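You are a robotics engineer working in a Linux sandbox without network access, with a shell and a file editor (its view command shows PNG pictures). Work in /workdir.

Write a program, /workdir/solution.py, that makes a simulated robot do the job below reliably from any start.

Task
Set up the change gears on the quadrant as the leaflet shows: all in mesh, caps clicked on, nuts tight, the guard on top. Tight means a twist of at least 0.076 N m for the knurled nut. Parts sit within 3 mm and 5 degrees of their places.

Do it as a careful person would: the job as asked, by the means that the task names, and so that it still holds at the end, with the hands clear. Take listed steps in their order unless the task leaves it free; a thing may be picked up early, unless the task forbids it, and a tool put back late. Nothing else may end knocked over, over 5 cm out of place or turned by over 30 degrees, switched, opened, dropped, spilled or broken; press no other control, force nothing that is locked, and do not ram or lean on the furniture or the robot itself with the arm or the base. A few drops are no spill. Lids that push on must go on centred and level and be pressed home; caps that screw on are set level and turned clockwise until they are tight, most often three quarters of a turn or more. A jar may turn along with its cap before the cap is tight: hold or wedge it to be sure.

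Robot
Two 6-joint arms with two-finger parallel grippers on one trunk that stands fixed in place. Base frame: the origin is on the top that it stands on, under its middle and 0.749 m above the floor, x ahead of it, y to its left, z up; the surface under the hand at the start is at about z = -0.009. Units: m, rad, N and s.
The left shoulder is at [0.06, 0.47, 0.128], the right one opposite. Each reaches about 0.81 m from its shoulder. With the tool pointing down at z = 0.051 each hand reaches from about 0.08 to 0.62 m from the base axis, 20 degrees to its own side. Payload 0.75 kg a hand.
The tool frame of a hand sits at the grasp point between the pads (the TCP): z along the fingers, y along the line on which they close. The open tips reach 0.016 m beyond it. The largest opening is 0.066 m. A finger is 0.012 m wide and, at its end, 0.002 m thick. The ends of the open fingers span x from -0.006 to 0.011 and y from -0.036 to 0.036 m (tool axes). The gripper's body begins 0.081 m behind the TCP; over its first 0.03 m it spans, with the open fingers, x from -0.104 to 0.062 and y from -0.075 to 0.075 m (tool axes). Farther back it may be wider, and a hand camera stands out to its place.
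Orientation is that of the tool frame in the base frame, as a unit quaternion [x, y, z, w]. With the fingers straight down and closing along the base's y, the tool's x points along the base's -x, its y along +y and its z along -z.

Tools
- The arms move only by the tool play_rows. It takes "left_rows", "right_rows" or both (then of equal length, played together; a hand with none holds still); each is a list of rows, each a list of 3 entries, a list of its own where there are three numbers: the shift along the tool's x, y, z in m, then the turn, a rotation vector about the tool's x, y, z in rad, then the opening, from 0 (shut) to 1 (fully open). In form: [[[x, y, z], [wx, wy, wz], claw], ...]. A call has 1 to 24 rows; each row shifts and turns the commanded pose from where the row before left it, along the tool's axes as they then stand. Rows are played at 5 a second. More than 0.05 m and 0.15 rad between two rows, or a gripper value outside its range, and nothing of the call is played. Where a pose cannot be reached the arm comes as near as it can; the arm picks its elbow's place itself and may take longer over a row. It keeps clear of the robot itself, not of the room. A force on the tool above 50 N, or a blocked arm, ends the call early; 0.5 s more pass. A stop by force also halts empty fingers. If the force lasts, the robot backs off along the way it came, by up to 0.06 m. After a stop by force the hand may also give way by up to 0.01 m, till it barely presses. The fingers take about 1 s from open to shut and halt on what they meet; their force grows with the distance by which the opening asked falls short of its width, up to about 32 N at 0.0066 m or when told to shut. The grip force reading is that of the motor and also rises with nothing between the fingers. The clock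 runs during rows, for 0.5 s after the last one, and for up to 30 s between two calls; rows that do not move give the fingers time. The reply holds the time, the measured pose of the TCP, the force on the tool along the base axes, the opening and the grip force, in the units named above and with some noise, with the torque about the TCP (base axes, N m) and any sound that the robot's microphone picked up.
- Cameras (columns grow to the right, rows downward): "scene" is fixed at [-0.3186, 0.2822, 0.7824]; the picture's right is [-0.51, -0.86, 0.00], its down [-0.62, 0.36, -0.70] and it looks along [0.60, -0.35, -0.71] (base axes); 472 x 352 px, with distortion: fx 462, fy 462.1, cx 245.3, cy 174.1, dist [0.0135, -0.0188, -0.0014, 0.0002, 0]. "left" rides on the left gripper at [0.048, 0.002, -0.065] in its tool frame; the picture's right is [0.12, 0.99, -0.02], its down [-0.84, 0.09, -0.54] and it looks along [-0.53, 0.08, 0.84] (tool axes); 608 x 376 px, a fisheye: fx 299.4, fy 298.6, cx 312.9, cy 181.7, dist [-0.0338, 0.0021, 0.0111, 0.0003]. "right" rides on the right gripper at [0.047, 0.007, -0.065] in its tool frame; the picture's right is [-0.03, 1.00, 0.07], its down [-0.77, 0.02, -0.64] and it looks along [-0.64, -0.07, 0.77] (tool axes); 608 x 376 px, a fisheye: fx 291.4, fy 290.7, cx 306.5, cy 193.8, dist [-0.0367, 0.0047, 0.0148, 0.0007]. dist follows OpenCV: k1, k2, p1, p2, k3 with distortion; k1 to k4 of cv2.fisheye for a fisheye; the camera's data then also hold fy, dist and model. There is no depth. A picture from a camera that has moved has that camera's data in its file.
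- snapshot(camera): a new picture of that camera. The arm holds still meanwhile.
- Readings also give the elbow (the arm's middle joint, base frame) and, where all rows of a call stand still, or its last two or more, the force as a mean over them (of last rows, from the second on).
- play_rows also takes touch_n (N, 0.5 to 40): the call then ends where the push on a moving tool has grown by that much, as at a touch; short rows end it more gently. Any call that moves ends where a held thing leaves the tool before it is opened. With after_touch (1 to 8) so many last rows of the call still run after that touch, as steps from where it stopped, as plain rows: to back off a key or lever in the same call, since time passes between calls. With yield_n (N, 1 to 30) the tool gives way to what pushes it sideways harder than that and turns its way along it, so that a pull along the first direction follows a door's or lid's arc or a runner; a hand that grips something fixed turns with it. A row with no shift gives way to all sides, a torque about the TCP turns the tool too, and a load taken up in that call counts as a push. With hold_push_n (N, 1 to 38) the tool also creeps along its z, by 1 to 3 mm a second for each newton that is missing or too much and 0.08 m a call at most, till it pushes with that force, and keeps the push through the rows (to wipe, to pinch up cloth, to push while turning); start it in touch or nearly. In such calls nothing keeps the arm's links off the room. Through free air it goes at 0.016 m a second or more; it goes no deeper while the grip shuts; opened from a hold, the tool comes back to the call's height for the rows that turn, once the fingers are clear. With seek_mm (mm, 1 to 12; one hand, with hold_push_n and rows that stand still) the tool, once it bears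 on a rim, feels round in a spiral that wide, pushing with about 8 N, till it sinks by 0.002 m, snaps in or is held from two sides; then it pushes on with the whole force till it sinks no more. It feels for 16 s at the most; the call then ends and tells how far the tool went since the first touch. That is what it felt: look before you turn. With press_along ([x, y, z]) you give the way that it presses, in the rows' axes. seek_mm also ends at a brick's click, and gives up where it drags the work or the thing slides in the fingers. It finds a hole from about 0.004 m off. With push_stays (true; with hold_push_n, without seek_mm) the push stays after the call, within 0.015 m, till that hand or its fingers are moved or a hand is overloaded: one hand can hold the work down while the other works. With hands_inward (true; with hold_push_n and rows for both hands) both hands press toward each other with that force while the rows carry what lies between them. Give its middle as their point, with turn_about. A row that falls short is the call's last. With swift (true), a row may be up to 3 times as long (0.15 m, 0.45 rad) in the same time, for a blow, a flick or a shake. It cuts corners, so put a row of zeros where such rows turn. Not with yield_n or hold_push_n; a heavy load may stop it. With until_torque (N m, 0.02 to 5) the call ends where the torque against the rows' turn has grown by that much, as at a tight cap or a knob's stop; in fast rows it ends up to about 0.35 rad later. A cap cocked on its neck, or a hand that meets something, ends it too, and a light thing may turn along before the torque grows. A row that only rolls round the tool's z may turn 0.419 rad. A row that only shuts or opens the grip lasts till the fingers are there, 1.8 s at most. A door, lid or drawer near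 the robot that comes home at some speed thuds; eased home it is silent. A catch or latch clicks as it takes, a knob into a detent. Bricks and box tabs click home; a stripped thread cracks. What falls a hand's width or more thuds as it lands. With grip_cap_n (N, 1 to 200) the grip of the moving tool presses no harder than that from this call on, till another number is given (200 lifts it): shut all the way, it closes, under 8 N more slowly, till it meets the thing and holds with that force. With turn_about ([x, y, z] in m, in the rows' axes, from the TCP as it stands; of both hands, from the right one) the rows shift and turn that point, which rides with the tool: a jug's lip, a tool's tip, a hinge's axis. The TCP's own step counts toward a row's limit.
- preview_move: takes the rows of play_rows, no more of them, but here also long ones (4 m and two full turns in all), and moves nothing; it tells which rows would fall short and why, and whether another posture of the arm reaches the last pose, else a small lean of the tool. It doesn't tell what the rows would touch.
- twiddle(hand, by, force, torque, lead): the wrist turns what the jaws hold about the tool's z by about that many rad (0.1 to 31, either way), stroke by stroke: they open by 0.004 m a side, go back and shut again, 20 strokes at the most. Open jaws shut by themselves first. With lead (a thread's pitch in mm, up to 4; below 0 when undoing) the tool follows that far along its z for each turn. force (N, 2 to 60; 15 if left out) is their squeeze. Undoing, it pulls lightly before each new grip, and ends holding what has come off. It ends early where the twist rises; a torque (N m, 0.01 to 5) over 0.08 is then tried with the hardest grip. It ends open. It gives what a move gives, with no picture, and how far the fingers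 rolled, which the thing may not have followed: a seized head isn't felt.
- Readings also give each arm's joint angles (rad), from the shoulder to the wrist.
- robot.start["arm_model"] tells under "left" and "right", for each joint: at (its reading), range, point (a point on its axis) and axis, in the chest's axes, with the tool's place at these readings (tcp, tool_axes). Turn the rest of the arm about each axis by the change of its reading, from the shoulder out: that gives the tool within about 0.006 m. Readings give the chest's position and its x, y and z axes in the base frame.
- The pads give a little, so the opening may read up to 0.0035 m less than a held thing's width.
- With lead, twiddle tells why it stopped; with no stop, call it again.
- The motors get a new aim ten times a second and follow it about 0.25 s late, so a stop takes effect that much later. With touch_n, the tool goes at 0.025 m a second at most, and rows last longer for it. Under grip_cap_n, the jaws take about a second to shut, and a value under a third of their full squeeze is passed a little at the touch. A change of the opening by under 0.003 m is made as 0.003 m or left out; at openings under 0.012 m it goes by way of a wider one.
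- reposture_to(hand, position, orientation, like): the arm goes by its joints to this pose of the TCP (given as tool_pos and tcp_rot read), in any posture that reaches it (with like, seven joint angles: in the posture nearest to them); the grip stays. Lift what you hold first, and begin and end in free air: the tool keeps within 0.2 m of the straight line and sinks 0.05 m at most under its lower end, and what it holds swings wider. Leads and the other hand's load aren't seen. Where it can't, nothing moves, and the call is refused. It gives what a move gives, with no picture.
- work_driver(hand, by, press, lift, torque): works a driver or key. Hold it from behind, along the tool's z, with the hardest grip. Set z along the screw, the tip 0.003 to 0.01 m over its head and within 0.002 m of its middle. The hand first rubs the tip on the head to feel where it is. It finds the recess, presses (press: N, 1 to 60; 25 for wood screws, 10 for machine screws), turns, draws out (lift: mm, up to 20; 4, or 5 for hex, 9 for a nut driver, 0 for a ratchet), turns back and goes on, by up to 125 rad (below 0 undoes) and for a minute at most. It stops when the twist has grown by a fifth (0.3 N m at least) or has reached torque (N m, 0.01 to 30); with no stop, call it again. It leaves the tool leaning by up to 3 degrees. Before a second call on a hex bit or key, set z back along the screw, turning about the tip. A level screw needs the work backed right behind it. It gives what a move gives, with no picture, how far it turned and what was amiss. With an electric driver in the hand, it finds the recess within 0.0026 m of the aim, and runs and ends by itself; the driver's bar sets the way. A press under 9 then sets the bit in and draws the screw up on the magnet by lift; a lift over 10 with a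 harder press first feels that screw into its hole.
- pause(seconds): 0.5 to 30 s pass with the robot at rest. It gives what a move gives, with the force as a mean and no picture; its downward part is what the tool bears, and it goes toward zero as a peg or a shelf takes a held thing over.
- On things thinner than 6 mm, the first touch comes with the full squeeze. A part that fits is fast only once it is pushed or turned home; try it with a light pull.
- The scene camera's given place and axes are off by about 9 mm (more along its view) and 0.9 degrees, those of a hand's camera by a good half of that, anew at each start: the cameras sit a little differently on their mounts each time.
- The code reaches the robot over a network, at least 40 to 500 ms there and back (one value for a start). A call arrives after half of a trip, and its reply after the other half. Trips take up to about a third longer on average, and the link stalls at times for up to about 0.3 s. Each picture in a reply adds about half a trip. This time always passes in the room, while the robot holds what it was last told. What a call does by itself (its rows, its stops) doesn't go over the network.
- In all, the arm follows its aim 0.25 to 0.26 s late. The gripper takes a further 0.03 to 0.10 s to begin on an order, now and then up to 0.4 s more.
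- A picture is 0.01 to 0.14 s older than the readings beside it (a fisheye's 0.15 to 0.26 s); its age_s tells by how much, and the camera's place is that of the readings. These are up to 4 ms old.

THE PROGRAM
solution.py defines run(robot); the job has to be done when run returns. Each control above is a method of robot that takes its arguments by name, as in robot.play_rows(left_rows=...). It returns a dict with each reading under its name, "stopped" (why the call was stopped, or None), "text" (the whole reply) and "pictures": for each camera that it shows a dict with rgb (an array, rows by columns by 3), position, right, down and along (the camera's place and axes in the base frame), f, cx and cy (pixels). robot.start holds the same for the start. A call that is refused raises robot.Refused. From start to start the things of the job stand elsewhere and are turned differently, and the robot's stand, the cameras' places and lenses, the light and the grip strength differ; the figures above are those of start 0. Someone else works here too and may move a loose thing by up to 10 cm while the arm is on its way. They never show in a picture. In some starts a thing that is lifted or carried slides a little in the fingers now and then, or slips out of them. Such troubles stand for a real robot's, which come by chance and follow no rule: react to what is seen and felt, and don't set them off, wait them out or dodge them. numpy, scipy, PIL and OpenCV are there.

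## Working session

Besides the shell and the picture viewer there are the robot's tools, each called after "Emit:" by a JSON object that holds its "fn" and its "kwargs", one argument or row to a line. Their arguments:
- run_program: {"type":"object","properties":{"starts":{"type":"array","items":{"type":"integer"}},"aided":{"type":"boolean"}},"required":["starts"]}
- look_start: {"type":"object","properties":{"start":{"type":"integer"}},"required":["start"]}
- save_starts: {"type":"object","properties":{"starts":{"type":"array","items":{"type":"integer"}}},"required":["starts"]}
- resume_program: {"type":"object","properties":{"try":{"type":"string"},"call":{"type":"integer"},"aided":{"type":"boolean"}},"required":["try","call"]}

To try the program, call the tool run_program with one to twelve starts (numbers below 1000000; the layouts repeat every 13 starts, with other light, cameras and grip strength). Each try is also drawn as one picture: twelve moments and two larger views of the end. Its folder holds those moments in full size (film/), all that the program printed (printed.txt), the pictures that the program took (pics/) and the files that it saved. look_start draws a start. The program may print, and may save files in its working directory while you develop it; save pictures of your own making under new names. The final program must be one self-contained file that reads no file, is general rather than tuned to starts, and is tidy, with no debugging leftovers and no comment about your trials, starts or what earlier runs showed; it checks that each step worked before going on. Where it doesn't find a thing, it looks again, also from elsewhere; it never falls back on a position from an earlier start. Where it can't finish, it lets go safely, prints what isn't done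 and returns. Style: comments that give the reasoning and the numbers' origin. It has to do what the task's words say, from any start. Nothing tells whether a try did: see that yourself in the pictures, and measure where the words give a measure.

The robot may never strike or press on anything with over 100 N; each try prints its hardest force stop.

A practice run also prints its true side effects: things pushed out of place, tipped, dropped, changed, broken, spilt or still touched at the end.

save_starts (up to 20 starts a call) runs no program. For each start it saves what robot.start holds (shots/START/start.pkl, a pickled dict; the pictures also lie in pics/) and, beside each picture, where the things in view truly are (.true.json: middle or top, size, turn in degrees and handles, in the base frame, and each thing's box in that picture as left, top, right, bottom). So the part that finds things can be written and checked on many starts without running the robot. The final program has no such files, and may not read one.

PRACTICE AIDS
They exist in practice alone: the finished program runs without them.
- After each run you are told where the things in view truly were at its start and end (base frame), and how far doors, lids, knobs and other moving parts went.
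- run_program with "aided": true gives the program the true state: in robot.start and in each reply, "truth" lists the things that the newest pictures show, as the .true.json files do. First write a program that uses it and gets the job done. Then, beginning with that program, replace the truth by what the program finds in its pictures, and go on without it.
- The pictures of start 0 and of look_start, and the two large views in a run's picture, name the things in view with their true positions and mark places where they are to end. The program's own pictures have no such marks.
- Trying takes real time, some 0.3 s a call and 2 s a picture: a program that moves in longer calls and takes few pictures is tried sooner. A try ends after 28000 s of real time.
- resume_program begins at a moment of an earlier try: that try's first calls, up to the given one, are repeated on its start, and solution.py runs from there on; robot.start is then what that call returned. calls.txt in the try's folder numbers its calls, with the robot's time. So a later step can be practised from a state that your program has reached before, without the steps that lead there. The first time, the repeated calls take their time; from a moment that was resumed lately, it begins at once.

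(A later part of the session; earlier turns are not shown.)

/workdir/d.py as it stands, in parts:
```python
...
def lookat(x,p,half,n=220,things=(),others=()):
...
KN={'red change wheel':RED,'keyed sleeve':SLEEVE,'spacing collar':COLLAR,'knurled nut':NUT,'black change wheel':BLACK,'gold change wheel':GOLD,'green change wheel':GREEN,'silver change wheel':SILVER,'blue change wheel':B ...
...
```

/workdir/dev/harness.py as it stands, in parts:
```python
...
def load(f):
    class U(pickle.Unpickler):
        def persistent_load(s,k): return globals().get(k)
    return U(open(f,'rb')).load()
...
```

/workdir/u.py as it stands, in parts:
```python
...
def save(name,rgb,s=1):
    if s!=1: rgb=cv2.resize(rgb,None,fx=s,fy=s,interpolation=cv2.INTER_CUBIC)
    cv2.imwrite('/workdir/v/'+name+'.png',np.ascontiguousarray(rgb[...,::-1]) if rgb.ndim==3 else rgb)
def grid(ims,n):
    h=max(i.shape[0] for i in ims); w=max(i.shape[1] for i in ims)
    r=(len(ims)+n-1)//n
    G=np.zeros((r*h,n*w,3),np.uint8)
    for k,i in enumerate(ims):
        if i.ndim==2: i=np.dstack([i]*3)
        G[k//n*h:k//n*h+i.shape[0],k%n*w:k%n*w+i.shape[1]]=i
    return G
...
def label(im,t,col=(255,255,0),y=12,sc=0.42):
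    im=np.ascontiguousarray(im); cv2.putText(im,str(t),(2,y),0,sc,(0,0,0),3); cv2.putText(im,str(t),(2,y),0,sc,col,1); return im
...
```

```bash
cd /workdir && for s in 14 16 17 21; do echo == $s; ./tr 31 $s | grep -E 'STEP|INSPECT|SEARCH|RIGHT|TROUBLE|shut' | cut -c1-150; done
```

```text
== 14
139 STEP collar
152 shut 23.14 21.7
183 SEARCH collar 5
209 INSPECT collar [253.35 -12.73 17.67] 0.72 [0.69 0.75] [253.41 -12.64 18.14] 0.97
210 RIGHT collar right 2.51 leans -0.0 -0.0 aside 0.05 tilt 0.97 0.97 [0.22 -0.35 0.]
221 shut 23.14 21.7
253 INSPECT collar [219.99 -349.14 4.63] 0.63 [0.6 0.66] [219.99 -349.04 4.55] 0.54
253 STEP cap
270 shut 18.32 17.1
304 SEARCH cap 5
320 INSPECT cap [165.86 -73.05 5.3] 0.76 [0.74 0.77] [166.01 -73.01 5.07] 177.32
325 RIGHT cap left 44.89 leans -30.0 40.0 aside 0.0 tilt 177.32 107.32 [0.38 0.25 0.01]
336 shut 18.32 17.1
368 INSPECT cap [378.6 248.98 7.25] 0.52 [0.52 0.52] [385.9 247.38 8.82] 90.9
369 RIGHT cap left 15.6 leans -40.0 40.0 aside 0.0 tilt 90.9 10.9 [0.38 0.25 0.]
380 shut 18.32 17.1
415 INSPECT cap [382.4 251.78 5.3] 0.71 [0.68 0.73] [381.84 251.36 5.48] 1.08
415 STEP sleeve
435 shut 13.4 12.2
467 SEARCH sleeve 5
484 INSPECT sleeve [266.52 -113.89 46.89] 0.48 [0.44 0.52] [266.72 -113.86 47.86] 21.72
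485 RIGHT sleeve right 2.62 leans 10.0 -10.0 aside -0.0 tilt 21.72 1.72 [0.1 -0.23 0.]
495 shut 13.4 12.2
525 INSPECT sleeve [98.07 -228.3 11.33] 0.46 [0.47 0.45] [98.48 -228.89 11.75] 0.96
525 STEP nut
538 shut 25.07 23.5
568 SEARCH nut 5
585 INSPECT nut [280.32 -76.42 23.15] 0.49 [0.42 0.56] [280.23 -75.82 13.15] 1.85
586 RIGHT nut right 4.7 leans -0.0 -0.0 aside -0.43 tilt 1.85 1.85 [0.22 -0.27 0.]
597 shut 25.07 23.8
635 INSPECT nut [219.77 -270.3 9.69] 0.4 [0.36 0.43] [218.04 -269.07 10.51] 178.36
636 RIGHT nut right 43.74 leans 40.0 -45.0 aside 0.38 tilt 178.36 95.82 [0.21 -0.26 0.01]
647 shut 25.07 23.8
680 INSPECT nut [218.96 -271.55 11.83] 0.33 [0.29 0.37] [212.34 -261.18 10.35] 67.78
681 RIGHT nut right 8.93 leans 40.0 -25.0 aside 0.0 tilt 67.78 2.78 [0.22 -0.27 0.]
692 shut 25.07 23.5
726 INSPECT nut [219.22 -269.35 9.69] 0.52 [0.52 0.52] [218.12 -268.97 10.18] 3.5
726 STEP gold wheel
742 shut 28.92 27.3
779 SEARCH gold wheel 5
796 INSPECT gold wheel [197.62 -55.97 17.08] 0.17 [0.09 0.25] [196.69 -56.83 16.74] 36.29
822 INSPECT gold wheel [220.74 -12.06 27.8] 0.13 [0.13 0.14] [214.21 -8.47 27.18] 89.89
841 INSPECT gold wheel [308.1 -164.98 10.63] 0.21 [0.1 0.32] [308.81 -166.31 11.02] 20.65
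982 SEARCH gold wheel 44
999 INSPECT gold wheel [294.19 480.33 4.82] 0.0
1013 INSPECT gold wheel [305.55 439.39 4.82] 0.0
1033 INSPECT gold wheel [198.35 -56.09 17.73] 0.22 [0.18 0.26] [198.2 -57.43 14.93] 13.79
1054 INSPECT gold wheel [474.92 55.99 90.53] 0.29 [0.31 0.27] [477.49 48.63 78.52] 60.7
1055 RIGHT gold wheel left 22.07 leans 20.0 40.0 aside -0.0 tilt 60.7 40.7 [0.38 0.33 0.01]
1062 TROUBLE the gold wheel is not where it was
1084 SEARCH gold wheel 3
1103 INSPECT gold wheel [364.65 51.36 4.82] 0.25 [0.32 0.18] [373.8 56.83 19.35] 75.02
1119 INSPECT gold wheel [457.87 47.57 81.37] 0.21 [0.17 0.26] [469.47 54.23 90.7] 69.54
1141 INSPECT gold wheel [473.89 -0.67 89.53] 0.31 [0.3 0.32] [476.27 -3.15 79.86] 68.58
1146 RIGHT gold wheel left 30.38 leans 30.0 45.0 aside 0.0 tilt 68.58 53.58 [0.38 0.33 0.01]
1152 TROUBLE the gold wheel is not where it was
1176 SEARCH gold wheel 3
1199 INSPECT gold wheel [491.82 -16.25 75.87] 0.42 [0.35 0.49] [500.1 -8.68 65.41] 91.09
1200 RIGHT gold wheel right 40.33 leans 30.0 45.0 aside 0.0 tilt 91.09 76.09 [0.18 -0.32 0.01]
1211 shut 28.92 0.0
1211 TROUBLE the fingers shut to 0 mm, which is no gold wheel
== 16
138 STEP collar
151 shut 23.94 22.6
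186 SEARCH collar 5
206 INSPECT collar [256.5 4.4 18.74] 0.65 [0.6 0.69] [256.63 4.33 18.44] 1.25
211 RIGHT collar left 2.76 leans -0.0 -0.0 aside -0.07 tilt 1.25 1.25 [0.38 0.25 0.]
223 shut 23.94 22.6
255 INSPECT collar [382.82 250.63 4.79] 0.73 [0.7 0.76] [383.15 250.45 4.9] 1.65
255 STEP green wheel
267 shut 59.85 59.3
299 SEARCH green wheel 5
316 INSPECT green wheel [298.64 105.62 18.81] 0.14 [0.15 0.13] [296.75 105.2 14.56] 10.89
331 INSPECT green wheel [176.56 74.98 60.07] 0.48 [0.63 0.32] [194.96 62.94 32.36] 73.51
332 RIGHT green wheel left 10.67 leans 30.0 -40.0 aside -0.0 tilt 73.51 3.51 [0.3 0.29 0.]
337 TROUBLE the green wheel is not where it was
362 SEARCH green wheel 5
379 INSPECT green wheel [298.54 105.56 18.66] 0.13 [0.13 0.13] [296.64 105.91 13.43] 11.42
520 SEARCH green wheel 44
534 INSPECT green wheel [563.8 427.7 4.99] 0.0
550 INSPECT green wheel [623.92 508.73 4.99] 0.0
567 INSPECT green wheel [499.92 66.2 72.15] 0.38 [0.47 0.28] [527.32 82.16 73.29] 74.38
568 RIGHT green wheel left 28.23 leans 20.0 45.0 aside 0.0 tilt 74.38 49.38 [0.3 0.29 0.02]
575 TROUBLE the green wheel is not where it was
587 SEARCH green wheel 2
605 INSPECT green wheel [554.8 86.07 39.54] 0.0
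621 INSPECT green wheel [389.1 206.56 88.25] 0.24 [0.34 0.14] [397.97 194.57 91.01] 73.73
762 SEARCH green wheel 44
778 INSPECT green wheel [561.72 430.13 4.99] 0.0
792 INSPECT green wheel [533.55 469.4 4.99] 0.0
810 INSPECT green wheel [298.57 105.65 18.97] 0.12 [0.11 0.12] [296.47 105.26 13.08] 8.56
829 INSPECT green wheel [526.17 70.02 43.75] 0.28 [0.24 0.33] [552.09 91.03 37.99] 99.88
830 RIGHT green wheel left 18.12 leans -50.0 40.0 aside 0.0 tilt 99.88 9.88 [0.3 0.29 0.]
835 TROUBLE the green wheel is not where it was
836 STEP cap
849 shut 18.95 17.7
884 SEARCH cap 5
903 INSPECT cap [182.21 36.74 9.68] 0.53 [0.47 0.6] [183.22 36.65 9.57] 90.54
908 RIGHT cap left 16.35 leans 30.0 -40.0 aside 0.0 tilt 90.54 20.54 [0.34 0.29 0.]
920 shut 18.95 17.8
954 INSPECT cap [338.44 288.29 5.49] 0.77 [0.76 0.78] [337.95 288.41 5.69] 0.2
954 STEP nut
970 shut 25.94 24.4
1008 SEARCH nut 5
1023 INSPECT nut [262.16 22.74 26.48] 0.41 [0.44 0.38] [262.19 22.73 26.76] 90.33
1028 RIGHT nut right 24.65 leans 40.0 -40.0 aside -6.0 tilt 90.33 10.33 [0.38 -0.23 0.]
1040 shut 25.94 32.8
1040 TROUBLE the fingers shut to 33 mm, which is no nut
1075 SEARCH nut 5
1090 INSPECT nut [259.51 21.98 26.44] 0.41 [0.43 0.38] [259.73 21.7 26.58] 90.32
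1095 RIGHT nut right 22.26 leans 40.0 -40.0 aside -6.0 tilt 90.32 10.32 [0.38 -0.23 0.]
1107 shut 25.94 32.8
1107 TROUBLE the fingers shut to 33 mm, which is no nut
1142 SEARCH nut 5
1156 INSPECT nut [257.58 21.46 26.32] 0.38 [0.4 0.37] [257.74 21.31 26.52] 90.45
1161 RIGHT nut right 22.26 leans 40.0 -40.0 aside -6.0 tilt 90.45 10.45 [0.38 -0.23 0.]
1172 TROUBLE the nut is not where it was
1173 STEP sleeve
1188 shut 13.87 12.6
1226 SEARCH sleeve 5
1246 INSPECT sleeve [197.16 20.81 11.72] 0.43 [0.46 0.4] [197.26 20.97 11.43] 0.32
== 17
138 STEP nut
150 shut 25.97 24.8
196 SEARCH nut 6
196 STEP collar
208 STEP sleeve
261 shut 13.88 12.9
267 STEP cap
283 shut 18.98 18.2
324 SEARCH cap 6
345 INSPECT cap [212.93 46.36 19.08] 0.11 [0.07 0.15] [208.05 49.9 20.49] 91.27
368 INSPECT cap [302.61 -125.48 11.24] 0.26 [0.2 0.31] [304.58 -126.8 6.98] 27.43
389 INSPECT cap [272.94 97.32 9.99] 0.29 [0.24 0.35] [277.28 99.4 12.24] 150.55
390 RIGHT cap left 80.82 leans -0.0 -40.0 aside 0.0 tilt 150.55 110.55 [0.38 0.3 0.01]
399 TROUBLE stopped in row 3 (left hand): the force on the tool changed by as much as was asked; the commanded pose now lies on the row's line, as far
401 RIGHT cap left 80.21 leans -0.0 -40.0 aside 0.0 tilt 150.55 110.55 [0.38 0.3 0.01]
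412 shut 18.98 0.0
412 TROUBLE the fingers shut to 0 mm, which is no cap
438 SEARCH cap 5
458 INSPECT cap [229.03 -12.98 18.95] 0.57 [0.51 0.62] [229.58 -13.5 18.9] 172.24
459 RIGHT cap right 52.19 leans -0.0 40.0 aside -0.44 tilt 172.24 133.15 [0.3 -0.35 0.01]
470 shut 18.98 17.8
506 INSPECT cap [299.17 -349.65 5.83] 0.78 [0.8 0.75] [295.08 -351.18 5.02] 179.17
507 RIGHT cap right 43.71 leans 40.0 -35.0 aside -0.05 tilt 179.17 104.28 [0.3 -0.35 0.01]
518 shut 18.98 17.8
550 INSPECT cap [300.65 -350.82 9.68] 0.4 [0.3 0.51] [299.1 -345.95 9.64] 92.41
551 RIGHT cap right 15.07 leans 40.0 -35.0 aside 0.0 tilt 92.41 17.41 [0.3 -0.35 0.]
561 TROUBLE the cap is not where it was
562 STEP black wheel
580 shut 38.96 37.6
614 SEARCH black wheel 5
635 INSPECT black wheel [357.1 -64.56 4.99] 0.0
661 INSPECT black wheel [183.83 -12.15 4.99] 0.0
677 INSPECT black wheel [357.24 -64.43 4.84] 0.0
702 INSPECT black wheel [209.81 28.15 26.2] 0.0
844 SEARCH black wheel 44
861 INSPECT black wheel [356.96 -64.55 4.99] 0.19 [0.18 0.21] [357.09 -63.55 6.34] 12.91
880 INSPECT black wheel [365.37 451.67 4.99] 0.0
897 INSPECT black wheel [493.27 55.49 96.37] 0.39 [0.41 0.37] [510.43 55.06 79.85] 82.34
898 RIGHT black wheel left 33.53 leans 20.0 40.0 aside 0.0 tilt 82.34 62.34 [0.38 0.28 0.02]
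904 TROUBLE the black wheel is not where it was
923 SEARCH black wheel 3
938 INSPECT black wheel [357.09 -64.42 4.99] 0.0
964 INSPECT black wheel [466.81 3.01 77.16] 0.26 [0.27 0.24] [484.96 -15.45 74.94] 58.33
985 INSPECT black wheel [515.83 101.3 57.09] 0.33 [0.29 0.37] [525.82 118.26 54.55] 88.19
986 RIGHT black wheel left 13.51 leans -40.0 40.0 aside -0.0 tilt 88.19 8.19 [0.38 0.29 0.]
992 TROUBLE the black wheel is not where it was
1003 SEARCH black wheel 2
1020 INSPECT black wheel [508.64 135.05 78.92] 0.36 [0.34 0.38] [519.3 133.41 68.73] 93.59
1021 RIGHT black wheel left 15.37 leans -40.0 40.0 aside 0.0 tilt 93.59 13.59 [0.38 0.29 0.]
1026 TROUBLE the black wheel is not where it was
== 21
138 STEP sleeve
205 shut 13.91 12.6
239 SEARCH sleeve 5
253 INSPECT sleeve [291.56 35.43 22.49] 0.43 [0.38 0.48] [291.76 35.61 23.] 100.71
254 RIGHT sleeve left 24.3 leans 30.0 -40.0 aside -0.0 tilt 100.71 30.71 [0.21 0.17 0.01]
267 shut 13.91 14.0
300 INSPECT sleeve [218.55 169.29 15.13] 0.43 [0.41 0.45] [209.29 165.96 11.5] 4.21
300 STEP cap
316 shut 19.01 17.8
354 SEARCH cap 5
377 INSPECT cap [251.4 -152.8 5.5] 0.0
396 INSPECT cap [375.61 39.98 10.17] 0.71 [0.69 0.74] [375.14 39.62 10.02] 174.51
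397 RIGHT cap left 48.77 leans -30.0 40.0 aside 0.62 tilt 174.51 109.9 [0.3 0.25 0.01]
407 shut 19.01 17.8
438 INSPECT cap [300.06 249.94 12.4] 0.56 [0.5 0.61] [303.85 249.2 9.78] 90.2
439 RIGHT cap left 15.59 leans 30.0 -40.0 aside -0.0 tilt 90.2 20.2 [0.3 0.25 0.]
451 shut 19.01 17.8
482 INSPECT cap [296.59 247.66 5.5] 0.73 [0.64 0.81] [298.83 248.73 5.61] 1.32
482 STEP nut
498 shut 26.02 24.5
545 SEARCH nut 6
564 INSPECT nut [267.76 50.32 55.18] 0.63 [0.61 0.64] [267.9 51.36 55.09] 2.45
565 RIGHT nut left 1.37 leans -0.0 -0.0 aside 0.34 tilt 2.45 2.45 [0.1 0.21 0.]
576 shut 26.02 24.8
577 TROUBLE stopped in row 7 (left hand): the held thing left the tool; the commanded pose is now the measured one
613 SEARCH nut 6
632 INSPECT nut [267.74 50.62 54.79] 0.57 [0.5 0.64] [267.89 51.84 55.11] 9.23
633 RIGHT nut left 1.09 leans 10.0 -0.0 aside 0.0 tilt 9.23 0.77 [0.1 0.21 0.]
645 shut 26.02 24.8
648 TROUBLE stopped in row 4 (left hand): the held thing left the tool; the commanded pose is now the measured one
674 SEARCH nut 5
688 INSPECT nut [183.15 109.26 10.32] 0.36 [0.33 0.39] [182.61 109.64 10.73] 178.48
689 RIGHT nut left 44.48 leans -40.0 45.0 aside -0.37 tilt 178.48 94.24 [0.09 0.2 0.01]
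699 shut 26.02 24.5
732 INSPECT nut [97.37 207.95 10.39] 0.35 [0.38 0.31] [90.85 202.89 10.98] 68.4
733 RIGHT nut left 8.49 leans 40.0 -25.0 aside 0.0 tilt 68.4 3.4 [0.1 0.21 0.]
744 shut 26.02 24.8
777 INSPECT nut [100.32 208.98 10.06] 0.38 [0.38 0.38] [101.74 210.05 10.86] 7.69
777 STEP green wheel
790 shut 60.04 59.5
826 SEARCH green wheel 5
841 INSPECT green wheel [413.62 -42.33 5.] 0.19 [0.25 0.13] [410.48 -40.14 10.67] 3.58
857 INSPECT green wheel [410.21 -40.19 9.83] 0.19 [0.25 0.12] [409.78 -40.43 10.18] 3.75
999 SEARCH green wheel 44
1016 INSPECT green wheel [411.52 -38.47 5.] 0.13 [0.15 0.12] [410.56 -41.03 17.1] 14.85
1035 INSPECT green wheel [604.03 471.44 5.] 0.0
1053 INSPECT green wheel [409.65 -40.34 10.68] 0.14 [0.15 0.12] [410.54 -41.18 16.59] 15.25
1079 INSPECT green wheel [510.07 0.81 71.94] 0.28 [0.24 0.31] [534.27 15.42 54.17] 56.7
1084 RIGHT green wheel left 31.48 leans 40.0 45.0 aside -0.0 tilt 56.7 51.7 [0.38 0.29 0.02]
1090 TROUBLE the green wheel is not where it was
1109 SEARCH green wheel 3
1124 INSPECT green wheel [412.61 -41.73 5.] 0.36 [0.58 0.13] [409.99 -40.21 10.01] 0.25
1125 RIGHT green wheel right 2.73 leans -10.0 -10.0 aside 0.0 tilt 0.25 0.25 [0.1 -0.23 0.]
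1135 shut 60.04 59.5
1166 INSPECT green wheel [100.39 -228.82 5.] 0.0
1193 SEARCH green wheel 5
1209 INSPECT green wheel [100.23 -228.72 5.] 0.0
1224 INSPECT green wheel [100.23 -228.74 4.88] 0.0
1239 INSPECT green wheel [35.45 -222.16 95.51] 0.24 [0.28 0.2] [23.47 -230.97 109.72] 58.88
1277 INSPECT green wheel [-2.08 -50.74 64.99] 0.25 [0.14 0.36] [-4.44 -40.14 51.13] 95.12
1421 SEARCH green wheel 44
1438 INSPECT green wheel [100.18 -228.75 5.] 0.0
1457 INSPECT green wheel [602.98 475.43 5.] 0.0
1477 INSPECT green wheel [100.2 -228.75 4.99] 0.0
1497 INSPECT green wheel [524.6 12.44 72.13] 0.17 [0.07 0.28] [549.15 -11.57 51.32] 60.22
1516 INSPECT green wheel [514.06 -185.16 61.44] 0.32 [0.35 0.29] [537.88 -197.99 58.15] 65.12
1517 RIGHT green wheel right 17.54 leans -0.0 45.0 aside 0.0 tilt 65.12 20.12 [0.1 -0.23 0.01]
1522 TROUBLE the green wheel is not where it was
1533 SEARCH green wheel 2
1549 INSPECT green wheel [387.25 -369.08 52.35] 0.0
1563 INSPECT green wheel [499.59 -214.48 103.97] 0.28 [0.29 0.27] [518.03 -190.91 99.43] 67.43
1564 RIGHT green wheel right 17.21 leans -0.0 45.0 aside -0.0 tilt 67.43 22.43 [0.1 -0.23 0.01]
1569 TROUBLE the green wheel is not where it was
1570 STEP collar
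1584 shut 24.02 22.7
1623 SEARCH collar 5
1638 INSPECT collar [284.61 12.28 18.8] 0.64 [0.65 0.63] [284.78 12.31 18.75] 0.57
1643 RIGHT collar right 2.35 leans -0.0 -0.0 aside -0.03 tilt 0.57 0.57 [0.1 -0.23 0.]
1657 shut 24.02 22.7
1684 INSPECT collar [99.37 -230.36 4.8] 0.72 [0.69 0.75] [99.1 -230.5 14.85] 1.57
1685 RIGHT collar right 1.01 leans -0.0 -0.0 aside -0.09 tilt 1.57 1.57 [0.1 -0.23 0.]
1695 shut 24.02 22.7
1722 INSPECT collar [98.68 -229.72 4.8] 0.74 [0.71 0.78] [99.2 -230.15 14.81] 0.02
1723 RIGHT collar right 0.5 leans -0.0 -0.0 aside 0.0 tilt 0.02 0.02 [0.1 -0.23 0.]
1734 shut 24.02 22.7
1760 INSPECT collar [100.03 -228.74 4.8] 0.74 [0.71 0.77] [100.42 -228.69 14.92] 0.18
1761 RIGHT collar right 0.55 leans -0.0 -0.0 aside 0.02 tilt 0.18 0.18 [0.1 -0.23 0.]
1771 shut 24.02 22.7
1798 INSPECT collar [100.47 -229.09 4.8] 0.74 [0.71 0.76] [101.3 -229.91 14.95] 0.49
1799 RIGHT collar right 0.66 leans -0.0 -0.0 aside -0.05 tilt 0.49 0.49 [0.1 -0.23 0.]
1810 shut 24.02 22.4
1837 INSPECT collar [100.01 -229.67 4.8] 0.74 [0.7 0.77] [99.36 -229.66 14.94] 0.34
1838 RIGHT collar right 0.6 leans -0.0 -0.0 aside 0.02 tilt 0.34 0.34 [0.1 -0.23 0.]
1849 shut 24.02 22.4
1874 INSPECT collar [100.71 -230.88 4.8] 0.74 [0.72 0.77] [100.56 -230.89 14.91] 0.3
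1874 TROUBLE the collar won't stand
1876 RIGHT collar right 0.59 leans -0.0 -0.0 aside 0.02 tilt 0.3 0.3 [0.1 -0.23 0.]
1887 shut 24.02 22.7
1913 INSPECT collar [100.84 -228.84 4.8] 0.74 [0.71 0.77] [100.97 -228.8 14.95] 0.16
1914 RIGHT collar right 0.56 leans -0.0 -0.0 aside 0.02 tilt 0.16 0.16 [0.1 -0.23 0.]
1925 shut 24.02 22.7
1950 INSPECT collar [100.41 -229.11 4.8] 0.72 [0.69 0.76] [99.99 -228.79 14.94] 0.22
1951 RIGHT collar right 0.56 leans -0.0 -0.0 aside 0.02 tilt 0.22 0.22 [0.1 -0.23 0.]
1962 shut 24.02 22.4
1988 INSPECT collar [100.01 -228.68 4.8] 0.74 [0.7 0.79] [99.85 -228.62 14.92] 0.72
1989 RIGHT collar right 0.73 leans -0.0 -0.0 aside -0.0 tilt 0.72 0.72 [0.1 -0.23 0.]
2000 shut 24.02 22.7
2025 INSPECT collar [98.85 -229.35 4.8] 0.73 [0.69 0.78] [98.87 -229.13 14.92] 0.08
2026 RIGHT collar right 0.51 leans -0.0 -0.0 aside -0.0 tilt 0.08 0.08 [0.1 -0.23 0.]
2037 shut 24.02 22.7
2064 INSPECT collar [99.87 -230.29 4.8] 0.75 [0.71 0.78] [99.66 -230.2 14.98] 0.1
2065 RIGHT collar right 0.53 leans -0.0 -0.0 aside 0.0 tilt 0.1 0.1 [0.1 -0.23 0.]
2076 shut 24.02 22.7
2101 INSPECT collar [99.42 -227.44 4.8] 0.75 [0.71 0.78] [99.3 -227.42 14.98] 0.16
2101 TROUBLE the collar won't stand
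2103 RIGHT collar right 0.55 leans -0.0 -0.0 aside -0.01 tilt 0.16 0.16 [0.1 -0.23 0.]
2114 shut 24.02 22.7
2139 INSPECT collar [100.36 -228.9 4.8] 0.74 [0.71 0.77] [99.77 -228.76 14.94] 0.12
2140 RIGHT collar right 0.55 leans -0.0 -0.0 aside 0.01 tilt 0.12 0.12 [0.1 -0.23 0.]
2151 shut 24.02 22.7
2177 INSPECT collar [100.68 -229.19 4.8] 0.73 [0.71 0.76] [100.11 -228.78 14.89] 0.43
2178 RIGHT collar right 0.63 leans -0.0 -0.0 aside 0.02 tilt 0.43 0.43 [0.1 -0.23 0.]
2189 shut 24.02 22.7
2214 INSPECT collar [99.73 -227.54 4.8] 0.74 [0.69 0.78] [99.63 -226.94 14.97] 0.43
2215 RIGHT collar right 0.63 leans -0.0 -0.0 aside -0.04 tilt 0.43 0.43 [0.1 -0.23 0.]
2226 shut 24.02 22.7
2252 INSPECT collar [100.14 -229.45 4.8] 0.74 [0.7 0.77] [100.28 -229.62 14.95] 0.37
2253 RIGHT collar right 0.63 leans -0.0 -0.0 aside -0.04 tilt 0.37 0.37 [0.1 -0.23 0.]
2264 shut 24.02 22.7
2290 INSPECT collar [100.41 -229.15 4.8] 0.73 [0.69 0.77] [100.33 -229.1 14.86] 0.31
2291 RIGHT collar right 0.59 leans -0.0 -0.0 aside -0.02 tilt 0.31 0.31 [0.1 -0.23 0.]
2302 shut 24.02 22.4
2327 INSPECT collar [100.68 -229.29 4.8] 0.73 [0.71 0.75] [100.3 -228.9 14.88] 0.25
2327 TROUBLE the collar won't stand
```

```bash
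cd /workdir && cat > /tmp/a.py <<'E'
exec(open('d.py').read())
ims=[]
for s,c in [(14,796),(16,316),(17,635),(21,841),(16,331),(17,389),(17,345)]:
    kind,spot,shots,w=load('runs/031_start%d/insp%d.pkl'%(s,c))
    print(s,c,kind.name,[u for u in shots[0].truth if KN.get(u['name']) is kind])
    ims+=[label(lookat(x,spot,.045,260),'%d %d'%(s,c)) for x in shots]
save('a',grid(ims,6))
E
python /tmp/a.py; cat u.py | head -40
```

```text
14 796 gold wheel [{'name': 'gold change wheel', 'centre': [0.2, -0.058, 0.014], 'size': [0.029, 0.029, 0.01], 'yaw': -72.0, 'tilt': 180, 'foot_top_z': [0.009, 0.019]}]
16 316 green wheel [{'name': 'green change wheel', 'centre': [0.299, 0.103, 0.01], 'size': [0.06, 0.06, 0.01], 'yaw': 113.0, 'tilt': 0, 'foot_top_z': [0.005, 0.015]}]
17 635 black wheel [{'name': 'black change wheel', 'centre': [0.356, -0.064, 0.0], 'size': [0.039, 0.039, 0.01], 'yaw': -123.0, 'tilt': 180, 'foot_top_z': [-0.005, 0.005]}]
21 841 green wheel [{'name': 'green change wheel', 'centre': [0.409, -0.037, 0.003], 'size': [0.06, 0.06, 0.01], 'yaw': 131.0, 'tilt': 0, 'foot_top_z': [-0.002, 0.008]}]
16 331 green wheel [{'name': 'green change wheel', 'centre': [0.299, 0.103, 0.01], 'size': [0.06, 0.06, 0.01], 'yaw': 113.0, 'tilt': 0, 'foot_top_z': [0.005, 0.015]}]
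17 389 cap [{'name': 'retaining cap', 'centre': [0.229, -0.011, 0.015], 'size': [0.019, 0.019, 0.011], 'yaw': 140.0, 'tilt': 180, 'foot_top_z': [0.009, 0.02]}]
17 345 cap [{'name': 'retaining cap', 'centre': [0.229, -0.011, 0.015], 'size': [0.019, 0.019, 0.011], 'yaw': 140.0, 'tilt': 180, 'foot_top_z': [0.009, 0.02]}]
import pickle, json, numpy as np, cv2
def st(i): return pickle.load(open(f'/workdir/shots/{i}/start.pkl','rb'))
def save(name,rgb,s=1):
    if s!=1: rgb=cv2.resize(rgb,None,fx=s,fy=s,interpolation=cv2.INTER_CUBIC)
    cv2.imwrite('/workdir/v/'+name+'.png',np.ascontiguousarray(rgb[...,::-1]) if rgb.ndim==3 else rgb)
def grid(ims,n):
    h=max(i.shape[0] for i in ims); w=max(i.shape[1] for i in ims)
    r=(len(ims)+n-1)//n
    G=np.zeros((r*h,n*w,3),np.uint8)
    for k,i in enumerate(ims):
        if i.ndim==2: i=np.dstack([i]*3)
        G[k//n*h:k//n*h+i.shape[0],k%n*w:k%n*w+i.shape[1]]=i
    return G
def truth(i):
    out={}
    for c in ('scene','left','right'):
        for t in json.load(open(f'/workdir/shots/{i}/pics/000_{c}.true.json'))['things']:
            out[(t['name'],tuple(t.get('centre',t.get('top'))))]=t
    return sorted(out.values(),key=lambda t:t['name'])
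import glob
def log(n):
    return pickle.load(open(glob.glob(f'/workdir/runs/{n:03d}_*/log.pkl')[0],'rb'))
def logs(n,s):
    return pickle.load(open(f'/workdir/runs/{n:03d}_start{s}/log.pkl','rb'))
def label(im,t,col=(255,255,0),y=12,sc=0.42):
    im=np.ascontiguousarray(im); cv2.putText(im,str(t),(2,y),0,sc,(0,0,0),3); cv2.putText(im,str(t),(2,y),0,sc,col,1); return im
def plot(series,name='a',w=1300,h=200):
    ims=[]
    for title,ys in series:
        im=np.full((h,w,3),255,np.uint8); lo=min(np.min(y) for y in ys); hi=max(np.max(y) for y in ys)+1e-9
        for x in range(0,len(ys[0]),10): X=int(10+x*(w-20)/len(ys[0])); cv2.line(im,(X,0),(X,h),(225,225,225))
        for y,c in zip(ys,[(220,0,0),(0,0,220),(0,150,0),(0,0,0)]):
            P=np.c_[10+np.arange(len(y))*(w-20)/len(y),h-8-(np.array(y)-lo)/(hi-lo)*(h-16)].astype(np.int32)
            cv2.polylines(im,[P],False,c,1,cv2.LINE_AA); [cv2.circle(im,tuple(map(int,p)),2,c,-1) for p in P]
        cv2.putText(im,'%s %.1f..%.1f'%(title,lo,hi),(4,14),0,.45,(0,0,0)); im[-1]=0; ims.append(im)
    save(name,np.vstack(ims))
```

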